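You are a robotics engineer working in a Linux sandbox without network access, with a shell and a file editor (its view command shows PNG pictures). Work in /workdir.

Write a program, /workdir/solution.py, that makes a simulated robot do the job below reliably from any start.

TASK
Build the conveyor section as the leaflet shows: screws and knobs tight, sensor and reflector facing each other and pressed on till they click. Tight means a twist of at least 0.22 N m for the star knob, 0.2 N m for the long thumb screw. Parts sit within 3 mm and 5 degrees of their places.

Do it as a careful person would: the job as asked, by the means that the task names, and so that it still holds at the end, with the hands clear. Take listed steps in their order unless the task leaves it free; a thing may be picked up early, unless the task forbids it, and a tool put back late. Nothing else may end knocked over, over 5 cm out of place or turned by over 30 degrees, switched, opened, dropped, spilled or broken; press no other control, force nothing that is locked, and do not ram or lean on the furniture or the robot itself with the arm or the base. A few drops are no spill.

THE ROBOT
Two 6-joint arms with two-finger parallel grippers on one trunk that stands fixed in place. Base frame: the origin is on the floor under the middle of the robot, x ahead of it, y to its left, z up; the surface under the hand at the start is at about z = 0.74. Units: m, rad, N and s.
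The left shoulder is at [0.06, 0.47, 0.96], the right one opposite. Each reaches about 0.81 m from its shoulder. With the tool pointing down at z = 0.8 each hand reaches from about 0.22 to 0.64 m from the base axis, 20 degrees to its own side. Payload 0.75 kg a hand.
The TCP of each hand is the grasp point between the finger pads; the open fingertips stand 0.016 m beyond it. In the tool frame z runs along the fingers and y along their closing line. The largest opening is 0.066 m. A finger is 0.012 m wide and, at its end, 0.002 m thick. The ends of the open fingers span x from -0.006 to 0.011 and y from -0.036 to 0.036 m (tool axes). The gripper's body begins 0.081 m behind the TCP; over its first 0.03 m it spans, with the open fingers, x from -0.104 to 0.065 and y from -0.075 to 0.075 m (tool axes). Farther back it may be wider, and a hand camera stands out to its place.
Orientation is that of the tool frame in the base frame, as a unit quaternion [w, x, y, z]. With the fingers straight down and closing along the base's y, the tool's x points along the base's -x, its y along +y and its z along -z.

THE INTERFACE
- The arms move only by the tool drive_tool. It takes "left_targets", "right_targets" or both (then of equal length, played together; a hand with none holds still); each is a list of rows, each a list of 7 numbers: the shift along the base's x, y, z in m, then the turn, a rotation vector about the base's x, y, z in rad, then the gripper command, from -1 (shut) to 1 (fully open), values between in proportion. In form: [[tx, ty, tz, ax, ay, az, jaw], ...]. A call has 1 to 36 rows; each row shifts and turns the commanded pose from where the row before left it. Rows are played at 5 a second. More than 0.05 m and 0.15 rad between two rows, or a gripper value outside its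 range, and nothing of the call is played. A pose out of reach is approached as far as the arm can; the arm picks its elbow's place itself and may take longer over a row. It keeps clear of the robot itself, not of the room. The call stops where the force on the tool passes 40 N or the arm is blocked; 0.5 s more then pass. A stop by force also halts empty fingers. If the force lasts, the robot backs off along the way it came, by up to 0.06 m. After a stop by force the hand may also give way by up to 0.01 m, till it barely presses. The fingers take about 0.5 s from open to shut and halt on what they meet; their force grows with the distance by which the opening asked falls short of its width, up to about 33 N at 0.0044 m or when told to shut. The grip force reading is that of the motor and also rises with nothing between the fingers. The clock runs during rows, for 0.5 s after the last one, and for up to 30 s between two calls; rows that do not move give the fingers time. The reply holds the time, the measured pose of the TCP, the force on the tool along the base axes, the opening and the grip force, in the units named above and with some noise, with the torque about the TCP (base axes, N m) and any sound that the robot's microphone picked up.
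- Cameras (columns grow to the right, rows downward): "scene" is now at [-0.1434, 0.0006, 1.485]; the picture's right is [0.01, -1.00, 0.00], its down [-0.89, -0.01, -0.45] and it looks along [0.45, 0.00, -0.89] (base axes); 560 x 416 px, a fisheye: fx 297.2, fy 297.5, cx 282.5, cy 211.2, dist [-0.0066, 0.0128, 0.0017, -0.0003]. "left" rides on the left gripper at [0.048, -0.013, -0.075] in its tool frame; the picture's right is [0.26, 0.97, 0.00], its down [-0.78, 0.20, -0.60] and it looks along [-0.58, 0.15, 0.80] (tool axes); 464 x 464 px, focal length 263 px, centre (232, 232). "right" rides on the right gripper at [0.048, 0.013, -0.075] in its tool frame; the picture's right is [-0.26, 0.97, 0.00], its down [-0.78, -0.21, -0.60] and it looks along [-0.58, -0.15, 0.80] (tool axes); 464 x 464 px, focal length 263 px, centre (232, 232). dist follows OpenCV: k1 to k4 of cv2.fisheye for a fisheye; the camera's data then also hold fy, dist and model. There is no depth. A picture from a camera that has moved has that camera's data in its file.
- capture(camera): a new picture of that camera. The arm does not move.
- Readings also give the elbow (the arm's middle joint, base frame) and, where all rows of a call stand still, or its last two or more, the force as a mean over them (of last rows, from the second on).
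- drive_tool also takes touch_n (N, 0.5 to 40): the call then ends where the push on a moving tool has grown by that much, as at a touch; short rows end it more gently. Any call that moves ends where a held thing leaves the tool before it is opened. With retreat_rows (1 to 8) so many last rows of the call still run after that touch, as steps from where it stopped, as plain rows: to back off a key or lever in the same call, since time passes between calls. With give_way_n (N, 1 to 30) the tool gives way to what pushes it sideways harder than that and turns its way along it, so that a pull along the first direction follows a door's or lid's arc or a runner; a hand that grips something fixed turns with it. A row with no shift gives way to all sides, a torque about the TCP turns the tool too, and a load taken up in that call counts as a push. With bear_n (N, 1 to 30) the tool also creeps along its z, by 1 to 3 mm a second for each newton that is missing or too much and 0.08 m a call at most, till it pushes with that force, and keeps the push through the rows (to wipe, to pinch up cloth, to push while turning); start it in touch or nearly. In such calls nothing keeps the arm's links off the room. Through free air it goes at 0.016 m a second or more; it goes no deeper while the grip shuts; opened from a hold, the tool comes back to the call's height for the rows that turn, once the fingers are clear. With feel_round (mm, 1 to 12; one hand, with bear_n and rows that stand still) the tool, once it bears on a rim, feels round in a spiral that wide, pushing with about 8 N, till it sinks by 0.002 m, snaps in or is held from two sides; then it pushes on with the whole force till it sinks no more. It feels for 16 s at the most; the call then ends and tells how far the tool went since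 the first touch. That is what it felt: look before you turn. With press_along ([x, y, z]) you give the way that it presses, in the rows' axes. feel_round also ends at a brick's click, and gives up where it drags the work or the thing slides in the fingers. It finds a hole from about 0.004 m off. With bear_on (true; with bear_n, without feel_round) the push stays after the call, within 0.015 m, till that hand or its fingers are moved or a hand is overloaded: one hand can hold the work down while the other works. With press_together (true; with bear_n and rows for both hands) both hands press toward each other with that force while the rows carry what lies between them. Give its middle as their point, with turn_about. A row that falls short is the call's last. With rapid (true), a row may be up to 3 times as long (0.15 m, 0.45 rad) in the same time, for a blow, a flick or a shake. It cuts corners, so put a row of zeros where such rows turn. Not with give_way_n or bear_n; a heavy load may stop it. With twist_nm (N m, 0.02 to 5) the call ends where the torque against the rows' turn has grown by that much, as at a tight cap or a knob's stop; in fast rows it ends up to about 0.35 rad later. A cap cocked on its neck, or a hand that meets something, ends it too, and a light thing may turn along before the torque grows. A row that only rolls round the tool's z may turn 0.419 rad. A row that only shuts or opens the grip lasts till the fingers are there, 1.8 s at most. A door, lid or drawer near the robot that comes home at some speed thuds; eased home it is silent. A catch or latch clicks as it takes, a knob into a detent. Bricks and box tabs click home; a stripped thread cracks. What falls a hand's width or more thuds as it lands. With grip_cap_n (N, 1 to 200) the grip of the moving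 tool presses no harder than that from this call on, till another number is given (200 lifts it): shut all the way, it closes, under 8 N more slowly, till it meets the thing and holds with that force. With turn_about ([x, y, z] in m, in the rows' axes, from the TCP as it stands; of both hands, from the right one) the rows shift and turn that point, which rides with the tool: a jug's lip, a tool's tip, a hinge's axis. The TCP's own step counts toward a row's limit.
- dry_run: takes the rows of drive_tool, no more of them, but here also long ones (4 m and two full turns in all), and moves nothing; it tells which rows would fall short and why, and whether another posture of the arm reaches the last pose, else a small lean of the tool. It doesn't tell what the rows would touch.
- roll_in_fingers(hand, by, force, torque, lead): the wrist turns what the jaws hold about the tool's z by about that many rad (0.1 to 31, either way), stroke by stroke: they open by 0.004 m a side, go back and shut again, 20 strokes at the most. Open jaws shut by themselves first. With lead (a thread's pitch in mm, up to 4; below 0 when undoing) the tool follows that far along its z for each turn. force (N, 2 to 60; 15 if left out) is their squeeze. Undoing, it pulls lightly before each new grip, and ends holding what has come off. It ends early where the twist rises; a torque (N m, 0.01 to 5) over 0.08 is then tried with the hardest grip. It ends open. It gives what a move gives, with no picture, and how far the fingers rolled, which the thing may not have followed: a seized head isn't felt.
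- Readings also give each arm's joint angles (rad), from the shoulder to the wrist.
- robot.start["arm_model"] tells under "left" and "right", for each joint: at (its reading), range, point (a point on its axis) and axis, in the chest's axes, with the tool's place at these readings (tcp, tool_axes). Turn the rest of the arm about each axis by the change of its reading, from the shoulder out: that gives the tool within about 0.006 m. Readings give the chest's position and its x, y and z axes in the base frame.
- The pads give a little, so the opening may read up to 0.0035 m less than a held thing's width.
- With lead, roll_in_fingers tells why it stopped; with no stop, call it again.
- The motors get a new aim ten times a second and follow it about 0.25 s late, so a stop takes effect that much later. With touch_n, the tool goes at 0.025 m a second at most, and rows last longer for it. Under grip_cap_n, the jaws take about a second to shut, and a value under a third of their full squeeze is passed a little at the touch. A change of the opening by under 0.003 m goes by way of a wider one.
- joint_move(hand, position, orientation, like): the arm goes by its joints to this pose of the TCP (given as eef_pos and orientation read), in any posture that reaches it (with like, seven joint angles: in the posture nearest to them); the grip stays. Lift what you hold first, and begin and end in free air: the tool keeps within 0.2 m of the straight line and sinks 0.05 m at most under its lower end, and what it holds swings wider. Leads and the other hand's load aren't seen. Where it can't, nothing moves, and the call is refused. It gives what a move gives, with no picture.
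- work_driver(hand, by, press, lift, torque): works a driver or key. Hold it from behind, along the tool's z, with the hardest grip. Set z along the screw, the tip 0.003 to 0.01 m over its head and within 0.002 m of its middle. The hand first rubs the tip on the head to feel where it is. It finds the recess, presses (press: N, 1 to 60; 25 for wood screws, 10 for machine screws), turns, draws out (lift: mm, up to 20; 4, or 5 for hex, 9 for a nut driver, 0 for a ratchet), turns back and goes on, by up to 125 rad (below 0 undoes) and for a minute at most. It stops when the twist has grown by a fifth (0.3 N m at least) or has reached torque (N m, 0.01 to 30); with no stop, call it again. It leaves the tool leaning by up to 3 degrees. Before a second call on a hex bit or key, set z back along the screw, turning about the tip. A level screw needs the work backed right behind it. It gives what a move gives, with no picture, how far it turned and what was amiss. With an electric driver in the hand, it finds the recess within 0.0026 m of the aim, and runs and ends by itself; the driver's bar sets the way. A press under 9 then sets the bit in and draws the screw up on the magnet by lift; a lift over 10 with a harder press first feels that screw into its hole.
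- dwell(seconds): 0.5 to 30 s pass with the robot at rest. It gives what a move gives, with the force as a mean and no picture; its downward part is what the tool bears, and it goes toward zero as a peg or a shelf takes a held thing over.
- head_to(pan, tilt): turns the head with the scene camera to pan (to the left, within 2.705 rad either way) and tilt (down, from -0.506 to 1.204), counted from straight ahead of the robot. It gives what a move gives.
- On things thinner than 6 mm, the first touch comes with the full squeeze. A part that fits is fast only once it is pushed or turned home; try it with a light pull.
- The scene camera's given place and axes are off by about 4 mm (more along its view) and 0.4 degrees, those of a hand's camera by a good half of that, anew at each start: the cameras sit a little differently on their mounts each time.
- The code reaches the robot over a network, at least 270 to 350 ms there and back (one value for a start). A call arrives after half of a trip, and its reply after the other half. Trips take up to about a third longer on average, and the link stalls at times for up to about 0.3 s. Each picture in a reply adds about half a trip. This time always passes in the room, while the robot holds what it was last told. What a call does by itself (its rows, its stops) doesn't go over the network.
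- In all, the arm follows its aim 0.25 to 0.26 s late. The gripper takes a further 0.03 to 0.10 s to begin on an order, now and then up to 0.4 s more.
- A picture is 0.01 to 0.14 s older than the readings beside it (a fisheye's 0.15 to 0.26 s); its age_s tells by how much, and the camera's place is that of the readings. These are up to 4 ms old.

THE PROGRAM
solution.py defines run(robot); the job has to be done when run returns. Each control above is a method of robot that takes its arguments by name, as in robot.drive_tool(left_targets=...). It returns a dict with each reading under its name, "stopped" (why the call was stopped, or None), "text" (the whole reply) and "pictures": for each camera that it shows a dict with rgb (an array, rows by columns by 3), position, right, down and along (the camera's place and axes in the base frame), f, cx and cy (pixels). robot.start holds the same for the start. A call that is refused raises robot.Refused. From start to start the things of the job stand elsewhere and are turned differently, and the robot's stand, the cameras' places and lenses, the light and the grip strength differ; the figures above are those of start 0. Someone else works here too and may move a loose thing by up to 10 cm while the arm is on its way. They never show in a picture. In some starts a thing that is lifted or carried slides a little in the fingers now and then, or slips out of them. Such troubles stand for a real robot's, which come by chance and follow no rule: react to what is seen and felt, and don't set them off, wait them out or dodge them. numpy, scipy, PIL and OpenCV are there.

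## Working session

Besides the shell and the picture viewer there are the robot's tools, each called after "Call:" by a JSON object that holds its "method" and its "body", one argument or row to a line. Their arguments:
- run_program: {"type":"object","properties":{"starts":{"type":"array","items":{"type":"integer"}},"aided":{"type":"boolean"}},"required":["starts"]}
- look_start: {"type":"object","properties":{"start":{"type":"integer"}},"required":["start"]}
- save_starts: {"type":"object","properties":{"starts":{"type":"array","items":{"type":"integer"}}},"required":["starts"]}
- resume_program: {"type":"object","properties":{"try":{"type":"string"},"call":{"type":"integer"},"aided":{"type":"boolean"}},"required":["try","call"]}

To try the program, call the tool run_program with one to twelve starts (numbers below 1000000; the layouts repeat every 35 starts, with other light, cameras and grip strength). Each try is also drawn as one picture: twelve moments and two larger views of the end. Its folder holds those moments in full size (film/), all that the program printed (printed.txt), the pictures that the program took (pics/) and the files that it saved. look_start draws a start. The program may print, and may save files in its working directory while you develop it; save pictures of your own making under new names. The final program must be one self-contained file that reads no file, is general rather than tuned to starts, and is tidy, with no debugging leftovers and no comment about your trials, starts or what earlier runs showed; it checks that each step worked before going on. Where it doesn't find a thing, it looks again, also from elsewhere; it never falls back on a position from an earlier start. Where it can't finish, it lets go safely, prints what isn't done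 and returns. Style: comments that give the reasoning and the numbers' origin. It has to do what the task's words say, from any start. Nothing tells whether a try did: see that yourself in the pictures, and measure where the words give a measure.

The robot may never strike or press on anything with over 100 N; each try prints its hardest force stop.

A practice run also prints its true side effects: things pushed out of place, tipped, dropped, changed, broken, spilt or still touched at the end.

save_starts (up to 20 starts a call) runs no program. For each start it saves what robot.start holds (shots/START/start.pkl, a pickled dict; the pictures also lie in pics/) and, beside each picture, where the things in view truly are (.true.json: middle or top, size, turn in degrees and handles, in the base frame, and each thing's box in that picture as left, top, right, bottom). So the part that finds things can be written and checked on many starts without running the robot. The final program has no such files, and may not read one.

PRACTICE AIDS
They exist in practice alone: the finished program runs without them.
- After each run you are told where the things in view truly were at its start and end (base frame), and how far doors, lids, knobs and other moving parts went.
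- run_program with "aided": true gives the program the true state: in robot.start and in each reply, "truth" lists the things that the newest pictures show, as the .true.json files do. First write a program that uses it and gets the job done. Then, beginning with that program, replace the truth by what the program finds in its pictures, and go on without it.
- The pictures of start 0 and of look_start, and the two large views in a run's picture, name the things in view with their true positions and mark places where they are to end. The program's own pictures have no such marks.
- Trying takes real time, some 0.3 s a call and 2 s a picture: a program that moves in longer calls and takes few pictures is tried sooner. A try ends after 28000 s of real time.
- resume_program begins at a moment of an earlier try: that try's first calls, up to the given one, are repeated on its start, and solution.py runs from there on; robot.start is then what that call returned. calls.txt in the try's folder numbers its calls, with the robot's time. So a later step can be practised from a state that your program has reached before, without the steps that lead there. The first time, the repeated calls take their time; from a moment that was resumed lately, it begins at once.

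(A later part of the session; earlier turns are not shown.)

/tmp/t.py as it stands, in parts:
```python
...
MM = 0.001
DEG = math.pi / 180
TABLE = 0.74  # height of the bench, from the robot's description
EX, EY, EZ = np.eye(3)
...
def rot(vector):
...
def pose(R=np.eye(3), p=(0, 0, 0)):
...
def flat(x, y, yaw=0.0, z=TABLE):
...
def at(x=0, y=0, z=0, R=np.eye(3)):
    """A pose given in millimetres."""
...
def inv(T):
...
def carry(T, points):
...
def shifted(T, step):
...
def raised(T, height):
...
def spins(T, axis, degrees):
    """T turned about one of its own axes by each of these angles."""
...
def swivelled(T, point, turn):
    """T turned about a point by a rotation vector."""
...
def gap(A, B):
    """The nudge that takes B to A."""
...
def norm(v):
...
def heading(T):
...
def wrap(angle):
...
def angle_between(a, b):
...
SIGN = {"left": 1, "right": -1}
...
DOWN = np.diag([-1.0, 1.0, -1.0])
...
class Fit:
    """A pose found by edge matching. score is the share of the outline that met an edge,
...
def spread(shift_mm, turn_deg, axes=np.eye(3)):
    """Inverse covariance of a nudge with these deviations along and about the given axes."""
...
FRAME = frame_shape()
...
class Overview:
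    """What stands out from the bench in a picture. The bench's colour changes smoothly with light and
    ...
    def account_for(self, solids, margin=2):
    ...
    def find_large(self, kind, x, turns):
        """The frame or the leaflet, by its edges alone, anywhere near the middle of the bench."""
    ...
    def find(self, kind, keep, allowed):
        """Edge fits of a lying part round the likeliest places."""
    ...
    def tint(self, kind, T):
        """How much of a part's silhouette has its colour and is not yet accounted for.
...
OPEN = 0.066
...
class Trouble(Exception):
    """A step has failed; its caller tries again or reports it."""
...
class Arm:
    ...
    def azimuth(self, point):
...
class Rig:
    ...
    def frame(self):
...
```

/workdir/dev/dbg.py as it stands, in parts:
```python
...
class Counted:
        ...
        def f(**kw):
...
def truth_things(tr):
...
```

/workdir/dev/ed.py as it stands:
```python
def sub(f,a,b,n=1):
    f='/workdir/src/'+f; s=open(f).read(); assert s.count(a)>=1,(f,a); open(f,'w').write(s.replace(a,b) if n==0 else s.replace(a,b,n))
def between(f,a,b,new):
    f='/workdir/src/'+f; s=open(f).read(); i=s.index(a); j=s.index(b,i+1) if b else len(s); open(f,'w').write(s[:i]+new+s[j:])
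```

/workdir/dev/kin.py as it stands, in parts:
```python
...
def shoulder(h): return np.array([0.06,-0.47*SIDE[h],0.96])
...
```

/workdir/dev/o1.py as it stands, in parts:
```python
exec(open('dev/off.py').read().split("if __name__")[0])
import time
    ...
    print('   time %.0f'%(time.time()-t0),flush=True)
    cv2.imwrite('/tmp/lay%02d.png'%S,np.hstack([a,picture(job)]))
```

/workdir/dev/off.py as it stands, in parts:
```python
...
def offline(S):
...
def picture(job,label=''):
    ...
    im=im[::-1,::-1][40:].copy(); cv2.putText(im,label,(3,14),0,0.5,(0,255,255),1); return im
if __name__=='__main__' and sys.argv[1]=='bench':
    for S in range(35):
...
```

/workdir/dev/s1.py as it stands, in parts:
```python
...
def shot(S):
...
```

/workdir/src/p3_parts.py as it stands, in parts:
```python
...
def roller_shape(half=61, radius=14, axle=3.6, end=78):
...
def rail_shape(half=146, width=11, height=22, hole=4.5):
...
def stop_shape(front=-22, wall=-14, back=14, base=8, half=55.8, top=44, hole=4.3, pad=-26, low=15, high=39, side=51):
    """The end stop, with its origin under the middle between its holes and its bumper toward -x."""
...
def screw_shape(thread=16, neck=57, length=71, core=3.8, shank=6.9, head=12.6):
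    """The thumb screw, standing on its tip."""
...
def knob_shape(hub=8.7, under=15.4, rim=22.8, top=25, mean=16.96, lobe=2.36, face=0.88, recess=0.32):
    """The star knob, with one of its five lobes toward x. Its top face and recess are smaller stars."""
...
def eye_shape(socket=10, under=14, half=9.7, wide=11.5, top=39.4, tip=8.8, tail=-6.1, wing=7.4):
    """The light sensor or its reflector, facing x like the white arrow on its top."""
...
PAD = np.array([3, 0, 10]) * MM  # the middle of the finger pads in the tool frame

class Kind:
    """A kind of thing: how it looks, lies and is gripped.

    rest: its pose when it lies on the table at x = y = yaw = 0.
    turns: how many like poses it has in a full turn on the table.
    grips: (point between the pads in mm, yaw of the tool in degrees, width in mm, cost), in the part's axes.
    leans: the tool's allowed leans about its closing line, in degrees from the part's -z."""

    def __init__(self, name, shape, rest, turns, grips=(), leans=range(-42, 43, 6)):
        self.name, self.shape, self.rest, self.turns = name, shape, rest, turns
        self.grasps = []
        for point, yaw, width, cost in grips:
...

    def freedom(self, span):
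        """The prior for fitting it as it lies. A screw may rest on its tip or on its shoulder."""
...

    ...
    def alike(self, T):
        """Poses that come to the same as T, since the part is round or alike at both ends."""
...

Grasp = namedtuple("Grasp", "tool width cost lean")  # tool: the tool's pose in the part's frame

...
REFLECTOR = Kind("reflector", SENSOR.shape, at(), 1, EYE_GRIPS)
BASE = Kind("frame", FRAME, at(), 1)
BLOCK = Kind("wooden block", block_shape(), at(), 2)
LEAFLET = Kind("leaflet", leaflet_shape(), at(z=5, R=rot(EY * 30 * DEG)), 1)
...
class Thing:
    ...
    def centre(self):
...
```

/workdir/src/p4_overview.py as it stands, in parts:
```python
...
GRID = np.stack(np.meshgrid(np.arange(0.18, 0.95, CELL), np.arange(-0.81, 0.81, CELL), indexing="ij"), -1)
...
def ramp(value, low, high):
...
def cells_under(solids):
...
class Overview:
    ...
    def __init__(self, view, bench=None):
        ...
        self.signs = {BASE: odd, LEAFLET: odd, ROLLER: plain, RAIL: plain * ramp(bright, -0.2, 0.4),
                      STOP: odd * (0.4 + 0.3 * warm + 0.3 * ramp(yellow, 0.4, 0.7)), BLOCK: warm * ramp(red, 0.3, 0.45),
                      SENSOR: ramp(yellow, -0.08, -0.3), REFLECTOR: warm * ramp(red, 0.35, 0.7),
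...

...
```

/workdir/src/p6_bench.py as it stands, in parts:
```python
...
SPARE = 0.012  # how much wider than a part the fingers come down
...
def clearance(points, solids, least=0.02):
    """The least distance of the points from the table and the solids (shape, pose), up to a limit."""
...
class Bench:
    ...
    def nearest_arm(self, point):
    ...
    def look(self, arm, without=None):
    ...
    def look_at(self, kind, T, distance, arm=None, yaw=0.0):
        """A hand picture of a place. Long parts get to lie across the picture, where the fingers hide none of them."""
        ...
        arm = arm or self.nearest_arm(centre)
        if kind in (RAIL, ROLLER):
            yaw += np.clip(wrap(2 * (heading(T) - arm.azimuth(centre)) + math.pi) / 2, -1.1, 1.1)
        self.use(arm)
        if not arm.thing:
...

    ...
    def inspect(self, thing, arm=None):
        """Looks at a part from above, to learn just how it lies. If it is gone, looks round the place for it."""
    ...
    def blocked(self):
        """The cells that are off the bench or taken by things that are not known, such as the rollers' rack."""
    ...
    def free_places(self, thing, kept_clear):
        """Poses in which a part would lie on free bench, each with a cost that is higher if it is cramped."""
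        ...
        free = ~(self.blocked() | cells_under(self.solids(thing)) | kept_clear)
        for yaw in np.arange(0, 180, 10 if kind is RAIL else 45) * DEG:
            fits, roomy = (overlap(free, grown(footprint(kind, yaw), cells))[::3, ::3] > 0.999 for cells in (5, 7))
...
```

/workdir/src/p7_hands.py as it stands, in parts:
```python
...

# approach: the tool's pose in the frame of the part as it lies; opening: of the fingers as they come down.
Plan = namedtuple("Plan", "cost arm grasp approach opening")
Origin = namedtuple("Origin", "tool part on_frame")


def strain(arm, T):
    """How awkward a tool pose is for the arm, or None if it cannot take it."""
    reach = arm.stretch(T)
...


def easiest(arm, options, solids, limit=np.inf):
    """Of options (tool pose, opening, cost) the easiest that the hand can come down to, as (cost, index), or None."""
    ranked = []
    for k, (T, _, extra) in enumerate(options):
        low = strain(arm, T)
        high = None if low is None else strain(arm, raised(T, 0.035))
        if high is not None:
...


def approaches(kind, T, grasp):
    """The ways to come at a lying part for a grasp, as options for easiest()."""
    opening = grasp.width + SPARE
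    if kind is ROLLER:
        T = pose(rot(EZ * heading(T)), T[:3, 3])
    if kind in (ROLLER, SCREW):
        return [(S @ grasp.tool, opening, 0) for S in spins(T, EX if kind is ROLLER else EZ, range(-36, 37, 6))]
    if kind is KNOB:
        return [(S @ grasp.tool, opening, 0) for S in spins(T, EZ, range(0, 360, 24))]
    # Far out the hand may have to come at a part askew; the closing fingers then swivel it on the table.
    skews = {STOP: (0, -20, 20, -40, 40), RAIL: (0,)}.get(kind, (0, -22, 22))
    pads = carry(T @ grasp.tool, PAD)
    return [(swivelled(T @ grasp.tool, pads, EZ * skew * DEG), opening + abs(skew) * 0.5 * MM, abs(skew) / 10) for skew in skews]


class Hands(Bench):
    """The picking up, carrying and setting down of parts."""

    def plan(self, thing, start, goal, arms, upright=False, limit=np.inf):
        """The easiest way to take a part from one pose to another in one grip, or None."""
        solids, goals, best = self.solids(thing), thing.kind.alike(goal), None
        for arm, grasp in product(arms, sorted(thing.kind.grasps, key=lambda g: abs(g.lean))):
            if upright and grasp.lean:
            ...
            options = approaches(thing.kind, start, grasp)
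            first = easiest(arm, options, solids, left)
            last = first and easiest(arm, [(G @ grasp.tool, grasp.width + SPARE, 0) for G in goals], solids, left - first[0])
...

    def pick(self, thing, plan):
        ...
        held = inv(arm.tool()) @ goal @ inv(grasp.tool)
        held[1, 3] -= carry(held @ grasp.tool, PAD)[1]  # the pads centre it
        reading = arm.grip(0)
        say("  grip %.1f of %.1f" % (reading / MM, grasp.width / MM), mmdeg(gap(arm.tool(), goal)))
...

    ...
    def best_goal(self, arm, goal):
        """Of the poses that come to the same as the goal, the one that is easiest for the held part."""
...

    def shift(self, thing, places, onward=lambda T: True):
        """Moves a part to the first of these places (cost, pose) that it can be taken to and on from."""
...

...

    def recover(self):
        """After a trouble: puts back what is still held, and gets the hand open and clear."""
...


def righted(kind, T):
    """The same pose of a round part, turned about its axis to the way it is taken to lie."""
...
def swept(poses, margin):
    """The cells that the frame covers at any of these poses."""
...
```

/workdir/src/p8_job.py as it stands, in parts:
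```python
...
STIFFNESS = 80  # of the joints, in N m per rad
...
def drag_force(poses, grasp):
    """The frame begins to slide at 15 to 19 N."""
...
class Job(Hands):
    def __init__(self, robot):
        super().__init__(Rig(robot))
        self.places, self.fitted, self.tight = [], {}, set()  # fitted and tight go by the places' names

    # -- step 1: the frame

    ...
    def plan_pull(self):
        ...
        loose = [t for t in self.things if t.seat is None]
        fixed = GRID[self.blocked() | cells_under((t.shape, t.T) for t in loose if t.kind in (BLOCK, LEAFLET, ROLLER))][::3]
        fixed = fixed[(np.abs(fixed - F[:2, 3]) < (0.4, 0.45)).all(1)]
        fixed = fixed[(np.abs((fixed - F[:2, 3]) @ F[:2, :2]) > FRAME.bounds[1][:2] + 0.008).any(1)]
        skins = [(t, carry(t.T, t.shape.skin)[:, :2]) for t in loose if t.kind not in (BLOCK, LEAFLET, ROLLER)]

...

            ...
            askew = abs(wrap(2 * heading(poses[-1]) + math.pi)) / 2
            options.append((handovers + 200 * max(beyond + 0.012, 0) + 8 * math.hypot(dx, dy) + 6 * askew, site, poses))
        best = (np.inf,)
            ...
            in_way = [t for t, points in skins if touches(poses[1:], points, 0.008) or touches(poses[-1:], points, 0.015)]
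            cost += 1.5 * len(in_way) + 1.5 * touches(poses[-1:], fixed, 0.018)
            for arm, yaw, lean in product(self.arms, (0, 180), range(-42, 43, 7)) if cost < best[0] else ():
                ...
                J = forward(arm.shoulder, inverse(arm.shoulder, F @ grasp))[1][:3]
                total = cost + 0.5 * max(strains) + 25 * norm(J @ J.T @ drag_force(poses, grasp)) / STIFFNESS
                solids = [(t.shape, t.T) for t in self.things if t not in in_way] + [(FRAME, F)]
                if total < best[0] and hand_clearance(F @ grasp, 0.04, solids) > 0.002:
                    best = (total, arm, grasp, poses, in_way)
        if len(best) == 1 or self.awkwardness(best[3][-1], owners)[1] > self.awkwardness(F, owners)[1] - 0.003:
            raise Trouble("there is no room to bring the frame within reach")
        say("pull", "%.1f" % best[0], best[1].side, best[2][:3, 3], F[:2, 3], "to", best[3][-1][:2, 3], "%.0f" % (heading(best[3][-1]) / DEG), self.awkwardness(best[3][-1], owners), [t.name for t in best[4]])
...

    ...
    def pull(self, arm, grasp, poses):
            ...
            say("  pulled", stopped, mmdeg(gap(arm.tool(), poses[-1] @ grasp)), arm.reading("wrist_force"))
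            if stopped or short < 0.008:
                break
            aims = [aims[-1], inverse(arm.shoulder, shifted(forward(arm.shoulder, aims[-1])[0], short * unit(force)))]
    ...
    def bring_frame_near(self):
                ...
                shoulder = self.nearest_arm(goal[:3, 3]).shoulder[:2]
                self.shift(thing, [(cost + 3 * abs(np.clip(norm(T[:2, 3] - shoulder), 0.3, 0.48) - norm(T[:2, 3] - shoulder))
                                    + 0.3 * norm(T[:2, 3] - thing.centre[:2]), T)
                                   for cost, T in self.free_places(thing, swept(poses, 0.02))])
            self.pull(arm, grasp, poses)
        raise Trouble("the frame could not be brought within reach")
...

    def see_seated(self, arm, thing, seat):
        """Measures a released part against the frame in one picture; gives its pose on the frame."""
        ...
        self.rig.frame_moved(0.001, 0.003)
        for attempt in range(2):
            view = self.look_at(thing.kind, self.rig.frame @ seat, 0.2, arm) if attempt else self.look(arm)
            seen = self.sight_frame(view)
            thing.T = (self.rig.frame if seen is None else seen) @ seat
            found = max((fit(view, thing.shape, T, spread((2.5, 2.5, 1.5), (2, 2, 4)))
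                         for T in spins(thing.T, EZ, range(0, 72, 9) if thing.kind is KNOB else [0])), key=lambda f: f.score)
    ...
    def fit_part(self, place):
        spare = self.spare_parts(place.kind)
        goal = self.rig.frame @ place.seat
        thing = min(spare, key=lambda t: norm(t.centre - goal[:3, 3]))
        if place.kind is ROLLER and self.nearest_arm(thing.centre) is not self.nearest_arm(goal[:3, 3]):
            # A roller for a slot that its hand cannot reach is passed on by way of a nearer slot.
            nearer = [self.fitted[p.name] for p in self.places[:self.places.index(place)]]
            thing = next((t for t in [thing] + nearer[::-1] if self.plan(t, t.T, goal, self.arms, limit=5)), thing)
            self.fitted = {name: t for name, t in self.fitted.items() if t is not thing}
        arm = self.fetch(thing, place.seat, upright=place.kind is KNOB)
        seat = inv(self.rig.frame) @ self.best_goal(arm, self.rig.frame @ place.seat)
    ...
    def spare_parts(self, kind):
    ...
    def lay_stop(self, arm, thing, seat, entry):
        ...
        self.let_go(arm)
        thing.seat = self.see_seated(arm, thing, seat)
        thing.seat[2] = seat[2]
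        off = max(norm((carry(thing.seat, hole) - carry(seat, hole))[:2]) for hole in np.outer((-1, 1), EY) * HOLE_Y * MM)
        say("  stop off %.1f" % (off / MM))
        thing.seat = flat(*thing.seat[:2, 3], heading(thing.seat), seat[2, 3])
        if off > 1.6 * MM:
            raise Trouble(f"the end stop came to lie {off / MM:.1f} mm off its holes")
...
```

View /workdir/dev/m.png

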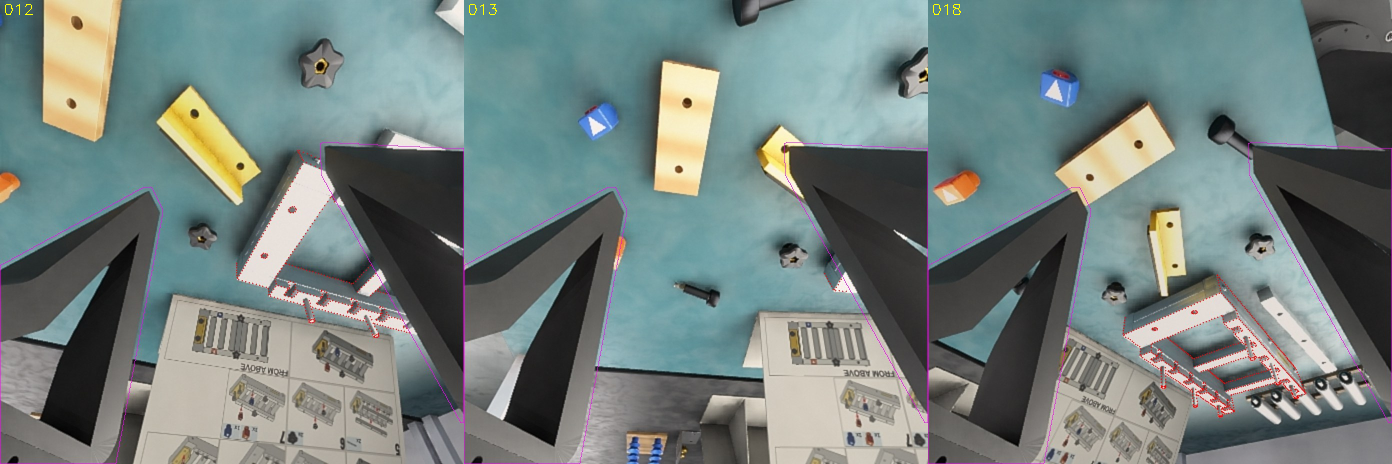

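```bash
cd /workdir; f=$(ls shots/9/pics/*scene*.true.json | head -1); python3 -c "
import json;d=json.load(open('$f'));print(d[0] if isinstance(d,list) else d)
for t in d[6:10]: print(t)" | cut -c1-420; cat > /tmp/e.py <<'EOF'
exec(open('/workdir/dev/ed.py').read())
sub('p4_overview.py','BLOCK: warm * ramp(red, 0.3, 0.45)','BLOCK: odd * (0.55 + 0.45 * warm)')
between('p3_parts.py','class Kind:','    def freedom','''class Kind:
    """A kind of thing: how it looks, lies and is gripped.

    rest: its pose when it lies on the table at x = y = yaw = 0.
    turns: how many like poses it has in a full turn on the table."""

    def __init__(self, name, shape, rest, turns, grasps=()):
        self.name, self.shape, self.rest, self.turns = name, shape, rest, turns
        self.grasps = sorted(grasps, key=lambda g: abs(g.lean))

''')
between('p3_parts.py','Grasp = namedtuple','BASE = Kind','''# tool: the tool's pose in the part's frame. skews: by how many degrees the open fingers may come at it askew.
Grasp = namedtuple("Grasp", "tool width cost lean skews")


def grasps(point, width, yaws=(0, 180), leans=range(-42, 43, 6), cost=0.0, skews=(0,)):
    """Grasps with this point (mm) between the pads. The tool points along the part's -z, turned by
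    each yaw and then leant about its closing line by each lean (degrees)."""
    turns = [(rot(EZ * yaw * DEG) @ DOWN @ rot(EY * lean * DEG), lean) for yaw in yaws for lean in leans]
    return [Grasp(pose(R, np.array(point) * MM - R @ PAD), width * MM, cost, lean, skews) for R, lean in turns]


ROLLER = Kind("roller", roller_shape(), at(z=14), 2, grasps((0, 0, 0), 28))
RAIL = Kind("guide rail", rail_shape(), at(), 2,
            [g for x in (-30, -15, 0, 15, 30) for g in grasps((x, 0, 13), 22, cost=abs(x) / 25)])
STOP = Kind("end stop", stop_shape(), at(), 1, grasps((-20, 0, 33), 12, (90, 270), skews=(0, -20, 20, -40, 40)))
# The screw lies on its head's rim and its tip. It is gripped with the camera on the tip's side.
SCREW = Kind("thumb screw", screw_shape(), at(z=3.5, R=rot(EY * 82 * DEG)), 1,
             grasps((0, 0, 64), 25, [0], range(-106, -39, 6))
             + grasps((-2, 0, 34), 14, [0], range(-124, -63, 6), 1.5, (0, -25, 25, -45, 45)))
# The knob is gripped with its axis on the tool's, so that the wrist alone can turn it.
KNOB = Kind("star knob", knob_shape(), at(), 5, grasps((-3, 0, 19.5), 35, [0]))
EYE_GRASPS = (grasps((0, 0, 30), 24, skews=(0, -22, 22))
              + grasps((0, 0, 34), 21, (90, 270), cost=0.3, skews=(0, -22, 22)))
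SENSOR = Kind("light sensor", eye_shape(), at(), 1, EYE_GRASPS)
REFLECTOR = Kind("reflector", SENSOR.shape, at(), 1, EYE_GRASPS)
''')
between('p7_hands.py','def approaches','class Hands','''def approaches(kind, T, grasp):
    """The ways to come at a lying part for a grasp, as options for easiest(). Far out, or beside something,
    the hand may have to come askew; the closing fingers then swivel the part on the table."""
    if kind is ROLLER:
        T = pose(rot(EZ * heading(T)), T[:3, 3])
    axis, rolls = {ROLLER: (EX, range(-36, 37, 6)), SCREW: (EZ, range(-36, 37, 6)),
                   KNOB: (EZ, range(0, 360, 24))}.get(kind, (EZ, [0]))
    tools = [(S @ grasp.tool, 0) for S in spins(T, axis, rolls)]
    if kind is RAIL:  # tipped about its length, with the lower finger kept off the table
        pads = carry(T @ grasp.tool, PAD)
        tools += [(raised(swivelled(tools[0][0], pads, T[:3, 0] * tip * DEG), abs(tip) * 0.15 * MM), abs(tip) / 10)
                  for tip in (-24, -12, 12, 24)]
    return [(swivelled(tool, carry(tool, PAD), EZ * skew * DEG), grasp.width + spare + abs(skew) * 0.5 * MM,
             cost + abs(skew) / 10 + 0.7 * (spare < SPARE))
            for tool, cost in tools for skew in grasp.skews for spare in (SPARE, 0.007)]


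''')
sub('p7_hands.py','product(arms, sorted(thing.kind.grasps, key=lambda g: abs(g.lean)))','product(arms, thing.kind.grasps)')
sub('p7_hands.py','first = easiest(arm, options, solids, left)','first = easiest(arm, options, solids + [(thing.shape, start)], left)')
sub('p7_hands.py','''    ranked = []
    for k, (T, _, extra) in enumerate(options):
        low = strain(arm, T)
''','''    ranked = []
    for k, (T, _, extra) in enumerate(options):
        low = strain(arm, T) if extra + (angle_between(T[:3, 2], -EZ) / 0.6) ** 2 < limit else None
''')
sub('p6_bench.py','''        if kind in (RAIL, ROLLER):
            yaw += np.clip(wrap(2 * (heading(T) - arm.azimuth(centre)) + math.pi) / 2, -1.1, 1.1)
''','''        if kind in (RAIL, ROLLER, STOP):
            yaw += np.clip(wrap(2 * (heading(T) - arm.azimuth(centre)) + math.pi * (kind is not STOP)) / 2, -1.1, 1.1)
''')
sub('p8_job.py','''        fixed = GRID[self.blocked() | cells_under((t.shape, t.T) for t in loose if t.kind in (BLOCK, LEAFLET, ROLLER))][::3]''',
 '''        fixed = GRID[self.blocked() | cells_under((t.shape, t.T) for t in loose if not t.kind.grasps)][::3]''')
sub('p8_job.py','''for t in loose if t.kind not in (BLOCK, LEAFLET, ROLLER)]''','''for t in loose if t.kind.grasps]''')
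sub('p8_job.py','''            cost += 1.5 * len(in_way) + ''','''            cost += sum(1.5 + 4 * (t.kind is ROLLER) for t in in_way) + ''')
sub('p8_job.py','''                total = cost + 0.5 * max(strains) + 25 * norm(J @ J.T @ drag_force(poses, grasp)) / STIFFNESS
''','''                lead = norm(J @ J.T @ drag_force(poses, grasp)) / STIFFNESS  # at 60 mm the arm counts as blocked
                total = cost + 0.5 * max(strains) + 25 * lead + 200 * max(lead - 0.04, 0) + 3 * self.stalls[arm.side]
''')
sub('p8_job.py','best = (total, arm, grasp, poses, in_way)\n','best = (total, arm, grasp, poses, in_way)\n                    say("   lead %.0f" % (lead / MM), arm.side, "%.1f" % total)\n')
sub('p8_job.py','''# fitted and tight go by the places' names
''','''# fitted and tight go by the places' names
        self.stalls = dict.fromkeys(SIGN, 0)  # how often each arm has failed to move the frame
''')
sub('p8_job.py','''            if stopped or short < 0.008:
''','''            self.stalls[arm.side] += bool(stopped)
            if stopped or short < 0.008:
''')
sub('p8_job.py','''        thing = min(spare, key=lambda t: norm(t.centre - goal[:3, 3]))
''','''        spare.sort(key=lambda t: norm(t.centre - goal[:3, 3]))
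        thing = next((t for t in spare[:2] if self.plan(t, t.T, goal, self.arms, place.kind is KNOB, 6)), spare[0])
''')
sub('p8_job.py','''    def see_seated(self, arm, thing, seat):''','''    def see_seated(self, arm, thing, seat, views=(0, 0.2)):''')
sub('p8_job.py','''        for attempt in range(2):
            view = self.look_at(thing.kind, self.rig.frame @ seat, 0.2, arm) if attempt else self.look(arm)
''','''        for distance in views:
            view = self.look_at(thing.kind, self.rig.frame @ seat, distance, arm) if distance else self.look(arm)
''')
sub('p8_job.py','spread((2.5, 2.5, 1.5), (2, 2, 4)))','spread((2.5, 2.5, 1), (0.5, 0.5, 4) if thing.kind is STOP else (2, 2, 4)))')
sub('p8_job.py','''        thing.seat = self.see_seated(arm, thing, seat)
        thing.seat[2] = seat[2]
''','''        thing.seat = self.see_seated(arm, thing, seat, (0.18, 0.24))
''')
sub('p8_job.py','if off > 1.6 * MM','if off > 2.5 * MM')
EOF
python3 /tmp/e.py
cat > dev/o2.py <<'EOF'
exec(open('dev/off.py').read().split("if __name__")[0])
import time
OUT=[]
def say(*a):
    if a[0] in('shift','plan','pull','TROUBLE') or str(a[0]).startswith('   lead'): OUT.append(a)
def checkpoint(*a): pass
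for S in map(int,sys.argv[1:]):
    job,b=offline(S); OUT.clear()
    if S in (11,17,25,12,14,28):
        F=job.rig.frame; bench=(GRID[...,0]>max(F[0,3]-0.29,0.24))&(np.abs(GRID[...,1]-F[1,3])<0.62); job.top=bench; job.blocked=lambda bench=bench: ~bench
    blk=job.things[-1]
    if any(clearance(carry(t.T,t.shape.skin)+0.02*EZ,[(blk.shape,raised(blk.T,.02))])<0.008 for t in job.things[:-2]): job.things.pop()
    a=picture(job,'%d'%S); t0=time.time(); N=[0]
    def pick(thing,plan): plan.arm.thing=thing; plan.arm.held=inv(plan.grasp.tool); plan.arm.grip_width=plan.grasp.width; thing.seat=None; N[0]+=1; job.busy=plan.arm
    def set_down(arm,tool,goal,on_frame): arm.thing.T=goal; arm.thing.seat=inv(job.rig.frame)@goal if on_frame else None; arm.thing=None
    def pull(arm,grasp,poses): job.rig.spells[-1]['pose']=poses[-1]
    def put(arm,thing,seat,entry): thing.seat=seat.copy(); thing.T=job.rig.frame@seat; arm.thing=None
    job.pick=pick; job.set_down=set_down; job.pull=pull; job.inspect=lambda *a:None; job.drop_in=job.lay_stop=job.stand_screw=job.start_knob=job.press_on=put
    job.tighten=lambda p: job.tight.add(p.name); job.use=lambda a:None
    def rec(): raise SystemError
    job.recover=rec
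    import io,contextlib
    try:
        with contextlib.redirect_stdout(io.StringIO()): job.work()
    except SystemError: pass
    lead=[o for o in OUT if str(o[0]).startswith('   lead')]
    print(S,'carries',N[0],'t %.0f'%(time.time()-t0),lead[-1][0].strip() if lead else '',lead[-1][1] if lead else '','| shifts:',' '.join(o[1].split()[-1]+('*' if float(o[5])>4 else '') for o in OUT if o[0]=='shift'),'| hard:',' '.join('%s %s/%s'%(o[1].split()[-1],o[3],o[4]) for o in OUT if o[0]=='plan' and float(o[3])>3.5),[str(o[1:]) for o in OUT if o[0]=='TROUBLE'] or '',flush=True)
    cv2.imwrite('/tmp/lay%02d.png'%S,np.hstack([a,picture(job)]))
EOF
cat src/p*.py dev/dbg.py dev/o2.py > /tmp/o2.py; export OMP_NUM_THREADS=1;  (timeout 550 python3 /tmp/o2.py $(seq 0 2 34) > /tmp/o2a.log 2>&1 &  timeout 550 python3 /tmp/o2.py $(seq 1 2 33) > /tmp/o2b.log 2>&1; wait); sort -n /tmp/o2a.log /tmp/o2b.log | cut -c1-260
```

```text
{'time_s': 0.0, 'things': [{'name': 'conveyor frame', 'centre': [0.524, 0.086, 0.785], 'size': [0.346, 0.176, 0.09], 'yaw': -87.0, 'tilt': 0, 'foot_top_z': [0.74, 0.83], 'box': [306, 119, 420, 203]}, {'name': 'short steel roller', 'centre': [0.295, 0.381, 0.762], 'size': [0.156, 0.028, 0.028], 'yaw': -87.0, 'tilt': 3, 'foot_top_z': [0.747, 0.777], 'box': [229, 164, 275, 186]}, {'name': 'short steel roller', 'centre':
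0 carries 20 t 23 lead 45 right | shifts: rail knob rail screw knob | hard: screw 3.80/-52 ["('fitting the near star knob', Trouble('neither hand can bring the star knob to its place'))"]
1 carries 19 t 13 lead 54 left | shifts: rail rail screw knob | hard: screw 4.27/-58 screw 3.80/-58 
2 carries 21 t 19 lead 40 left | shifts: rail rail screw knob knob reflector | hard:  
3 carries 19 t 22 lead 40 left | shifts: rail rail knob knob | hard: screw 4.90/-64 reflector 3.74/42 
4 carries 18 t 14 lead 46 left | shifts: rail knob knob | hard: screw 5.23/-70 screw 5.22/-76 
5 carries 29 t 34 lead 41 right | shifts: screw rail reflector screw | hard:  
6 carries 8 t 20 lead 52 left | shifts: rail screw rail | hard:  ["('fitting the roller 6', Trouble('no place was found to put the roller down'))"]
7 carries 8 t 26 lead 36 left | shifts: rail rail | hard:  ["('fitting the end stop', Trouble('no place was found to put the end stop down'))"]
8 carries 9 t 25 lead 40 left | shifts: rail rail screw reflector | hard:  ["('fitting the roller 6', Trouble('no place was found to put the roller down'))"]
9 carries 18 t 10 lead 53 left | shifts: rail knob knob | hard: screw 3.69/-52 reflector 4.87/-30 
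10 carries 31 t 32 lead 42 right | shifts: rail sensor rail knob stop knob | hard: screw 3.87/-52 screw 3.74/-52 
11 carries 20 t 16 lead 45 left | shifts: rail rail screw knob knob | hard: screw 3.68/-46 screw 3.61/-46 
12 carries 16 t 14 lead 40 left | shifts: rail rail stop knob | hard:  ["('fitting the near star knob', Trouble('no place was found to put the star knob down'))"]
13 carries 20 t 19 lead 53 left | shifts: rail rail knob knob reflector | hard:  
14 carries 21 t 17 lead 40 left | shifts: rail rail screw knob knob reflector | hard:  
15 carries 18 t 13 lead 47 left | shifts: rail rail knob | hard: screw 3.89/-52 screw 5.48/-70 
16 carries 25 t 24 lead 47 right | shifts: screw rail rail knob | hard: screw 5.68/-70 
17 carries 7 t 15 lead 51 left | shifts: rail roller | hard:  ["('fitting the roller 6', Trouble('no place was found to put the roller down'))"]
18 carries 7 t 12 lead 45 left | shifts: rail rail | hard:  ["('fitting the roller 6', Trouble('no place was found to put the roller down'))"]
19 carries 1 t 16 lead 0 left | shifts: rail | hard:  ["('bringing the frame near', Trouble('there is no room to bring the frame within reach'))"]
20 carries 27 t 22 lead 45 right | shifts: knob rail rail stop knob knob | hard: screw 5.80/-76 screw 5.53/-70 
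21 carries 7 t 15 lead 52 left | shifts: rail rail | hard:  ["('fitting the roller 6', Trouble('no place was found to put the roller down'))"]
22 carries 19 t 14 lead 43 left | shifts: rail rail knob knob | hard:  
23 carries 7 t 13 lead 45 left | shifts: rail rail | hard:  ["('fitting the roller 6', Trouble('no place was found to put the roller down'))"]
24 carries 7 t 12 lead 45 left | shifts: rail rail | hard:  ["('fitting the roller 6', Trouble('no place was found to put the roller down'))"]
25 carries 33 t 39 lead 42 right | shifts: knob rail screw | hard:  
26 carries 15 t 13 lead 53 left | shifts: rail knob rail | hard: screw 4.43/-64 screw 4.20/-58 ["('fitting the near star knob', Trouble('no place was found to put the star knob down'))"]
27 carries 20 t 14 lead 40 left | shifts: rail knob rail knob reflector | hard: screw 3.58/-46 
28 carries 15 t 27 lead 40 left | shifts: rail stop knob | hard: screw 4.05/-58 ["('fitting the near star knob', Trouble('no place was found to put the star knob down'))"]
29 carries 26 t 28 lead 44 right | shifts: rail knob sensor rail screw | hard: screw 4.22/-64 
30 carries 19 t 12 lead 52 left | shifts: rail rail knob knob | hard: screw 4.99/-70 
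31 carries 20 t 17 lead 46 left | shifts: rail knob reflector screw knob | hard: stop 5.18/-18 
32 carries 7 t 10 lead 40 left | shifts: rail rail | hard:  ["('fitting the roller 6', Trouble('no place was found to put the roller down'))"]
33 carries 18 t 12 lead 51 left | shifts: rail knob knob | hard:  
34 carries 18 t 10 lead 56 left | shifts: rail knob knob | hard: screw 5.59/-70 screw 4.00/-52 Traceback (most recent call last):
  File "<string>", line 3, in <module>
    for t in d[6:10]: print(t)
             ~^^^^^^
KeyError: slice(6, 10, None)
```

```bash
cd /workdir; python3 - <<'EOF'
import cv2,numpy as np
ims=[cv2.imread('/tmp/lay%02d.png'%s)[:,540:] for s in (0,12,26,28,19,7,6,8,18,21,23,32)]
cv2.imwrite('/workdir/dev/m.png',np.vstack([np.hstack([i[:,20:480] for i in ims[k:k+3]]) for k in range(0,12,3)]))
EOF
```

```text
(no output)
```

View /workdir/dev/m.png

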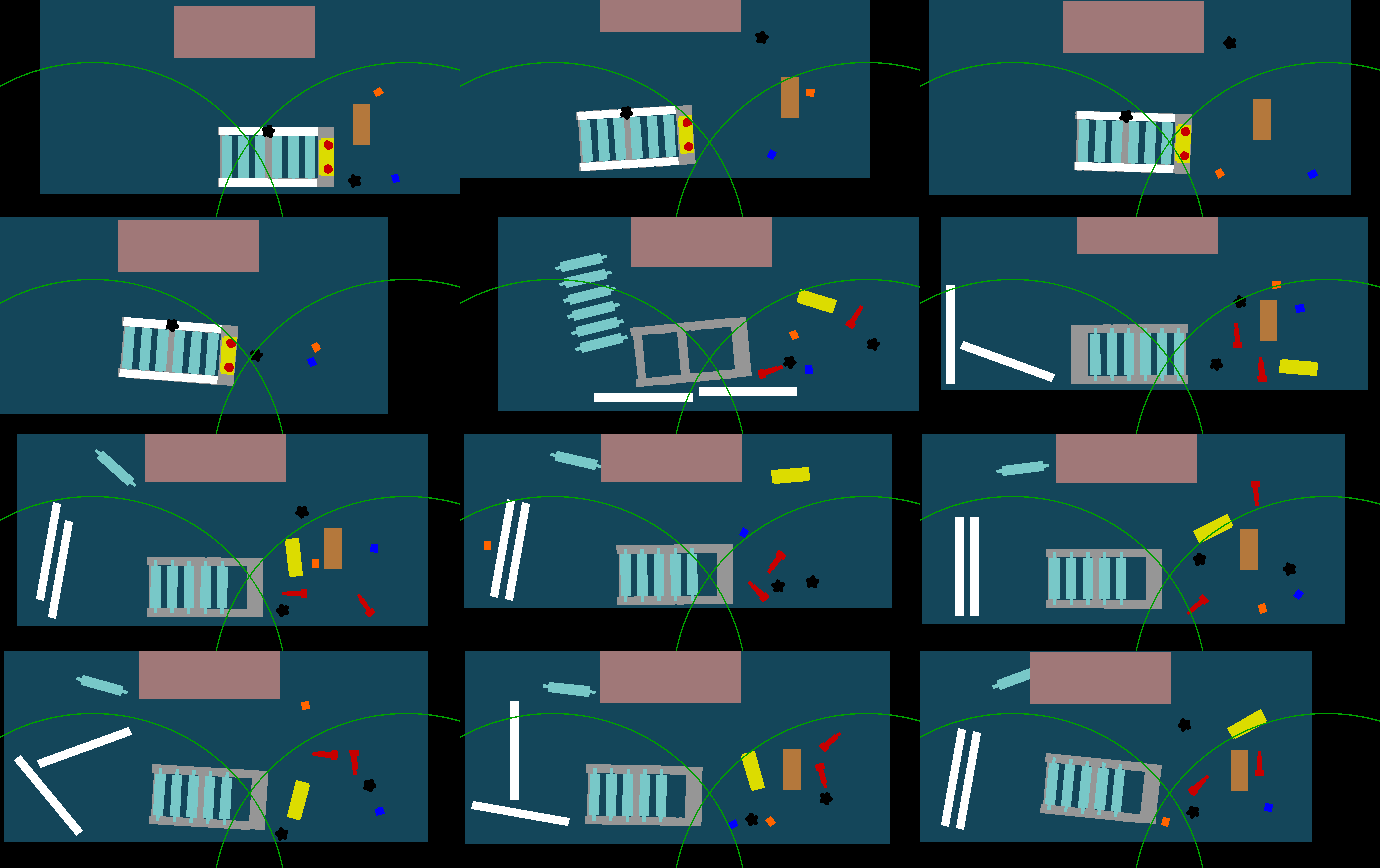

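```bash
cd /workdir; cat > /tmp/e.py <<'EOF'
exec(open('/workdir/dev/ed.py').read())
sub('p3_parts.py','leans=range(-42, 43, 6), cost','leans=range(-60, 43, 6), cost')
sub('p3_parts.py','grasps((0, 0, 0), 28))','grasps((0, 0, 0), 28, skews=(0, -22, 22, -42, 42)))')
between('p7_hands.py','# approach: the tool','def strain','''# approach: the tool's pose in the frame of the part as it lies; opening: of the fingers as they come down.
Way = namedtuple("Way", "cost approach opening")
Plan = namedtuple("Plan", "cost arm grasp approach opening")
Origin = namedtuple("Origin", "tool part on_frame")


''')
between('p7_hands.py','def approaches','    def pick(','''def approaches(kind, T, grasp):
    """The ways to come at a lying part for a grasp, as options for easiest(). Far out, or beside something,
    the hand may have to come askew; the closing fingers then swivel the part on the table."""
    if kind is ROLLER:
        T = righted(kind, T)
    axis, rolls = {ROLLER: (EX, range(-36, 37, 6)), SCREW: (EZ, range(-36, 37, 6)), RAIL: (EX, range(-24, 25, 12)),
                   KNOB: (EZ, range(0, 360, 24))}.get(kind, (EZ, [0]))
    pads, options = carry(T @ grasp.tool, PAD), []
    for roll, skew in product(rolls, grasp.skews):
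        tool = T @ pose(rot(axis * roll * DEG)) @ grasp.tool
        if kind is RAIL:
            tool = shifted(tool, pads - carry(tool, PAD))
        tool = swivelled(tool, carry(tool, PAD), EZ * skew * DEG)
        for spare in (SPARE, 0.007):
            opening = min(grasp.width + spare + abs(skew) * 0.55 * MM, OPEN)
            tips = carry(tool, [(x, m * (opening / 2 + MM), 0.016) for x in (-0.002, 0.008) for m in (-1, 1)])
            lift = np.clip(TABLE + 0.003 - tips[:, 2].min(), 0, 0.003)  # a shallower grip keeps the tips off the table
            cost = (abs(skew) + abs(roll) * (kind is RAIL)) / 10 + 0.7 * (spare < SPARE) + 200 * lift
            options.append((raised(tool, lift), opening, cost))
    return options


class Station:
    """A pose at which a part is to be taken up or put down, and the easiest ways for the hands to be there."""

    def __init__(self, kind, T, solids, taking):
        self.kind, self.T, self.taking, self.known = kind, T, taking, {}
        self.solids = solids + [(kind.shape, T)] * taking

    def way(self, arm, grasp, limit):
        tried, way = self.known.get((arm, id(grasp)), (0, None))
        if way is None and limit > tried and norm(self.T[:2, 3] - arm.shoulder[:2]) < 0.82:
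            options = (approaches(self.kind, self.T, grasp) if self.taking else
                       [(G @ grasp.tool, grasp.width + SPARE, 0) for G in self.kind.alike(self.T)])
            if choice := easiest(arm, options, self.solids, limit):
                way = Way(choice[0], inv(self.T) @ options[choice[1]][0], options[choice[1]][1])
            self.known[arm, id(grasp)] = limit, way
        return way if way and way.cost < limit else None


class Hands(Bench):
    """The picking up, carrying and setting down of parts."""

    def station(self, thing, T=None, taking=False):
        """Where a part now lies, to take it from, or else the given pose."""
        solids = self.solids(thing)
        return Station(thing.kind, thing.T if T is None else T, solids, taking or T is None)

    def plan(self, start, goal, upright=False, limit=20.0):
        """The easiest way to take a part from one station to another in one grip, or None."""
        best = None
        ends = sorted((start, goal), key=lambda s: -len(s.known))  # what is known already is asked first
        for arm, grasp in product(self.arms, start.kind.grasps):
            if (upright and grasp.lean) or max(norm(s.T[:2, 3] - arm.shoulder[:2]) for s in ends) > 0.82:
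                continue
            one = ends[0].way(arm, grasp, limit - grasp.cost)
            other = one and ends[1].way(arm, grasp, limit - grasp.cost - one.cost)
            if other:
                limit = one.cost + other.cost + grasp.cost
                best = Plan(limit, arm, grasp, *(one if ends[0] is start else other)[1:])
        return best

''')
sub('p7_hands.py','''        held[1, 3] -= carry(held @ grasp.tool, PAD)[1]  # the pads centre it
''','''        between_pads = carry(inv(arm.tool()) @ thing.T @ grasp.tool, PAD) * (1, 0, 1)  # they centre it
        held = shifted(held, between_pads - carry(held @ grasp.tool, PAD))
''')
between('p7_hands.py','    def shift(','    def recover(','''    def shift(self, thing, places, onward=None):
        """Moves a part to the first of these places (cost, pose) that it can be taken to, and from which
        onward() finds a plan. Tells whether there was one."""
        start, tried = self.station(thing), []
        for _, T in sorted(places, key=lambda p: p[0]):
            if len(tried) < 100 and all(norm(gap(T, other) * (1, 1, 1, 0.08, 0.08, 0.08)) > 0.03 for other in tried):
                tried.append(T)
                plan = self.plan(start, self.station(thing, T))
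                if plan and (onward is None or onward(self.station(thing, T, taking=True))):
                    say("shift", thing.name, T[:3, 3], "%.0f" % (heading(T) / DEG), plan.arm.side, "%.2f" % plan.cost, len(tried))
                    self.pick(thing, plan)
                    goal = self.best_goal(plan.arm, T)
                    self.set_down(plan.arm, goal @ inv(plan.arm.held), goal, on_frame=T[2, 3] > TABLE + 0.03)
                    return True
        return False

    def fetch(self, thing, seat, upright=False):
        """Gets a part into a hand that can bring it to its seat, if need be by way of places in between."""
        arm = None
        for hop in range(3):
            self.inspect(thing, arm)
            goal = self.station(thing, self.rig.frame @ seat)
            plan = self.plan(self.station(thing), goal, upright)
            if plan and (plan.cost < 6 or hop):
                break
            places = [(0, self.rig.frame @ rail.seat @ at(x, 0, 22)) for rail in self.things for x in (-128, -55, 55, 128)
                      if thing.kind is KNOB and rail.kind is RAIL and rail.seat is not None]
            places += self.free_places(thing, swept([self.rig.frame], 0.02))
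            giver, taker = (self.nearest_arm(point) for point in (thing.centre, goal.T[:3, 3]))
            shared = [(cost + max(norm(T[:2, 3] - giver.shoulder[:2]), norm(T[:2, 3] - taker.shoulder[:2]) + 0.08 * upright, 0.42)
                       + 0.1 * norm(T[:2, 3] - goal.T[:2, 3]) + 9 * (upright and norm(T[:2, 3] - taker.shoulder[:2]) > 0.59), T)
                      for cost, T in places]
            easy = [(cost + abs(norm(T[:2, 3] - giver.shoulder[:2]) - 0.42), T) for cost, T in places]
            if self.shift(thing, shared, lambda start: self.plan(start, goal, upright, plan.cost - 1.5 if plan else 12)):
                arm = taker
            elif plan or not self.shift(thing, easy):
                break
        if plan is None:
            raise Trouble(f"neither hand can bring the {thing.name} to its place")
        say("plan", thing.name, plan.arm.side, "%.2f" % plan.cost, plan.grasp.lean, "%.0f" % (plan.opening / MM))
        self.pick(thing, plan)
        return plan.arm

''')
sub('p6_bench.py','for yaw in np.arange(0, 180, 10 if kind is RAIL else 45) * DEG:','for yaw in np.arange(0, 180, {RAIL: 10, KNOB: 180, STOP: 30}.get(kind, 45)) * DEG:')
between('p8_job.py','                self.shift(thing, [(cost + 3','            self.pull(arm','''                places = [(cost + 3 * abs(np.clip(norm(T[:2, 3] - shoulder), 0.3, 0.48) - norm(T[:2, 3] - shoulder))
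                           + 0.3 * norm(T[:2, 3] - thing.centre[:2]), T) for cost, T in self.free_places(thing, swept(poses, 0.02))]
                nearby = [(cost + norm(T[:2, 3] - thing.centre[:2]), T) for cost, T in places]
                if not (self.shift(thing, places) or self.shift(thing, nearby)):
                    raise Trouble(f"no place was found to put the {thing.name} out of the way")
''')
sub('p8_job.py','200 * max(beyond + 0.012, 0) + ','200 * max(beyond + 0.012, 0) + 10 * (beyond > -0.005) + ')
between('p8_job.py','        spare = self.spare_parts(place.kind)\n','        arm = self.fetch','''        goal = self.rig.frame @ place.seat
        spare = sorted(self.spare_parts(place.kind), key=lambda t: norm(t.centre - goal[:3, 3]))[:2]
        # A roller for a slot that its hand cannot reach is passed on by way of a nearer slot.
        earlier = [self.fitted[p.name] for p in self.places[:self.places.index(place)] if p.kind is place.kind is ROLLER]
        relays = earlier * (self.nearest_arm(spare[0].centre) is not self.nearest_arm(goal[:3, 3]))
        thing = next((t for t in spare + relays if self.plan(self.station(t), self.station(t, goal), place.kind is KNOB, 5)), spare[0])
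        self.fitted = {name: t for name, t in self.fitted.items() if t is not thing}
''')
EOF
python3 /tmp/e.py; cat > dev/all.sh <<'EOF'
#!/bin/bash
cd /workdir; cat src/p*.py dev/dbg.py dev/o2.py > /tmp/o2.py; export OMP_NUM_THREADS=1; L=(${@:-$(seq 0 34)}); A=(); B=(); for i in ${!L[@]}; do if ((i%2)); then A+=(${L[$i]}); else B+=(${L[$i]}); fi; done
(timeout 570 python3 /tmp/o2.py ${A[@]} > /tmp/o2a.log 2>&1 &  timeout 570 python3 /tmp/o2.py ${B[@]} > /tmp/o2b.log 2>&1; wait); sort -n /tmp/o2a.log /tmp/o2b.log | cut -c1-230
EOF
chmod +x dev/all.sh; dev/all.sh 0 6 7 8 12 17 18 19 21 23 26 28 32 10 25 5
```

```text
0 carries 21 t 24 lead 45 right | shifts: rail knob rail screw | hard: screw 3.80/-52 screw 3.52/-52 
5 carries 23 t 33 lead 41 right | shifts: screw rail reflector screw | hard:  
6 carries 20 t 14 lead 52 left | shifts: rail screw rail knob knob | hard: roller 3.73/30 screw 5.64/-70 
7 carries 3 t 10 lead 48 right | shifts: rail knob rail | hard:  ["('bringing the frame near', Trouble('no place was found to put the thumb screw out of the way'))"]
8 carries 9 t 14 lead 55 left | shifts: rail screw reflector rail | hard:  ["('fitting the roller 6', Trouble('neither hand can bring the roller to its place'))"]
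10 carries 25 t 29 lead 42 right | shifts: rail sensor rail knob stop knob | hard: screw 3.87/-52 screw 3.74/-52 
12 carries 16 t 15 lead 40 left | shifts: rail rail stop knob | hard:  ["('fitting the near star knob', Trouble('neither hand can bring the star knob to its place'))"]
17 carries 19 t 12 lead 51 left | shifts: rail roller knob knob | hard: screw 3.59/-58 
18 carries 22 t 17 lead 45 left | shifts: rail rail roller* screw knob knob reflector | hard:  
19 carries 20 t 12 lead 50 left | shifts: rail rail screw knob knob | hard: screw 4.68/-58 
21 carries 19 t 11 lead 52 left | shifts: rail rail knob knob | hard: roller 5.67/24 screw 4.03/-64 
23 carries 19 t 15 lead 45 left | shifts: rail rail knob knob | hard: reflector 5.35/-42 
25 carries 23 t 30 lead 42 right | shifts: knob rail screw | hard:  
26 carries 19 t 13 lead 53 left | shifts: rail knob rail knob* | hard: screw 4.43/-64 screw 4.20/-58 
28 carries 20 t 18 lead 40 left | shifts: rail stop knob knob reflector | hard: screw 4.05/-58 sensor 4.97/-30 
32 carries 7 t 15 lead 40 left | shifts: rail rail | hard:  ["('fitting the roller 6', Trouble('neither hand can bring the roller to its place'))"]
```

```bash
cd /workdir; cat > dev/o3.py <<'EOF'
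exec(open('dev/off.py').read().split("if __name__")[0])
res={}
for S in map(int,sys.argv[2:]):
    v,tr=shot(S); o=Overview(v); fr=[t for t in tr if t['name']=='conveyor frame'][0]; F=flat(*fr['centre'][:2],fr['yaw']*DEG)
    l=o.find_large(LEAFLET,0.77,range(-40,41,2))
    o.account_for([(t.shape,t.T) for t in truth_things(tr)]+[(FRAME,F)])
    bs=sorted(o.find(BLOCK,3,(np.abs(GRID-(F[:2,3]+(-0.05,-0.38)))<0.13).all(2)),key=lambda f:-f.score*o.tint(BLOCK,f.T))
    b=bs[0] if bs else Fit(np.eye(4))
    print(S,'%.2f'%l.score,np.round(l.T[:2,3]-F[:2,3],3),'%.0f'%(heading(l.T)/DEG),'| %.2f %.2f'%(b.score,o.tint(BLOCK,b.T)),np.round(b.T[:2,3]-F[:2,3],3),'%.0f'%(heading(b.T)/DEG),flush=True)
    res[S]=(l.score,l.T,b.score,b.T)
pickle.dump(res,open(sys.argv[1],'wb'))
EOF
cat src/p*.py dev/dbg.py dev/o3.py > /tmp/o3.py; export OMP_NUM_THREADS=1; (python3 /tmp/o3.py dev/fixa.pkl $(seq 0 2 34) > /tmp/a.log 2>&1 & python3 /tmp/o3.py dev/fixb.pkl $(seq 1 2 33) > /tmp/b.log 2>&1; wait); sort -n /tmp/a.log /tmp/b.log | paste - - | cut -c1-170
```

```text
0 0.61 [ 0.15 -0.07] -10 | 0.66 0.93 [-0.06 -0.41] -180	1 0.46 [ 0.15 -0.09] -2 | 0.57 0.96 [-0.05 -0.35] -0
2 0.53 [ 0.15 -0.01] 8 | 0.74 0.96 [-0.07 -0.39] -1	3 0.47 [ 0.17 -0.09] -13 | 0.65 0.96 [-0.05 -0.4 ] 0
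4 0.53 [ 0.15 -0.08] 5 | 0.68 0.87 [-0.1 -0.4] -1	5 0.57 [ 0.18 -0.03] -6 | 0.66 0.94 [-0.07 -0.37] 0
6 0.59 [ 0.15 -0.05] 4 | 0.68 0.97 [-0.09 -0.39] -0	7 0.51 [ 0.21 -0.07] -15 | 0.66 0.96 [-0.06 -0.4 ] 179
8 0.50 [ 0.16 -0.05] -4 | 0.67 0.97 [-0.03 -0.39] 179	9 0.57 [ 0.18 -0.04] 7 | 0.66 0.89 [-0.07 -0.41] -1
10 0.51 [0.16 0.08] 14 | 0.65 0.94 [-0.05 -0.36] 0	11 0.55 [ 0.2  -0.01] 7 | 0.66 0.96 [-0.04 -0.41] -180
12 0.59 [0.17 0.01] 1 | 0.75 0.95 [-0.08 -0.35] -1	13 0.52 [ 0.17 -0.06] -2 | 0.66 0.97 [-0.06 -0.4 ] 180
14 0.56 [ 0.15 -0.07] -4 | 0.74 0.96 [-0.06 -0.34] -0	15 0.55 [ 0.19 -0.07] 6 | 0.64 0.90 [-0.06 -0.35] 179
16 0.58 [ 0.16 -0.01] -9 | 0.65 0.96 [-0.09 -0.35] 0	17 0.30 [-0.09  0.04] 1 | 0.68 0.94 [-0.09 -0.34] -0
18 0.61 [ 0.14 -0.09] -3 | 0.72 0.98 [-0.07 -0.39] -0	19 0.59 [ 0.15 -0.01] -7 | 0.68 0.91 [-0.09 -0.31] -0
20 0.68 [ 0.14 -0.01] -5 | 0.65 0.95 [-0.1  -0.37] -0	21 0.53 [ 0.18 -0.01] 9 | 0.77 0.83 [-0.08 -0.35] 175
22 0.42 [0.2 0. ] -3 | 0.65 0.94 [-0.05 -0.38] 180	23 0.54 [ 0.19 -0.11] 6 | 0.71 0.94 [-0.07 -0.39] 0
24 0.60 [ 0.21 -0.04] -4 | 0.65 0.97 [-0.05 -0.39] -180	25 0.55 [0.15 0.04] -5 | 0.69 0.94 [-0.07 -0.26] 1
26 0.62 [ 0.17 -0.04] 10 | 0.69 0.97 [-0.08 -0.37] -0	27 0.60 [0.19 0.1 ] -6 | 0.68 0.88 [-0.09 -0.33] 3
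28 0.54 [ 0.12 -0.11] -4 | 0.70 0.96 [ 0.02 -0.36] 172	29 0.49 [ 0.17 -0.07] -1 | 0.73 0.97 [-0.09 -0.23] -11
30 0.70 [ 0.17 -0.1 ] 2 | 0.64 0.96 [-0.08 -0.39] -0	31 0.46 [0.17 0.04] -2 | 0.71 0.94 [-0.07 -0.34] -0
32 0.51 [ 0.19 -0.09] 11 | 0.78 0.95 [-0.07 -0.32] -0	33 0.48 [ 0.15 -0.02] 3 | 0.65 0.97 [-0.08 -0.33] -0
34 0.52 [ 0.15 -0.13] -6 | 0.62 0.95 [-0.09 -0.39] -0	
```

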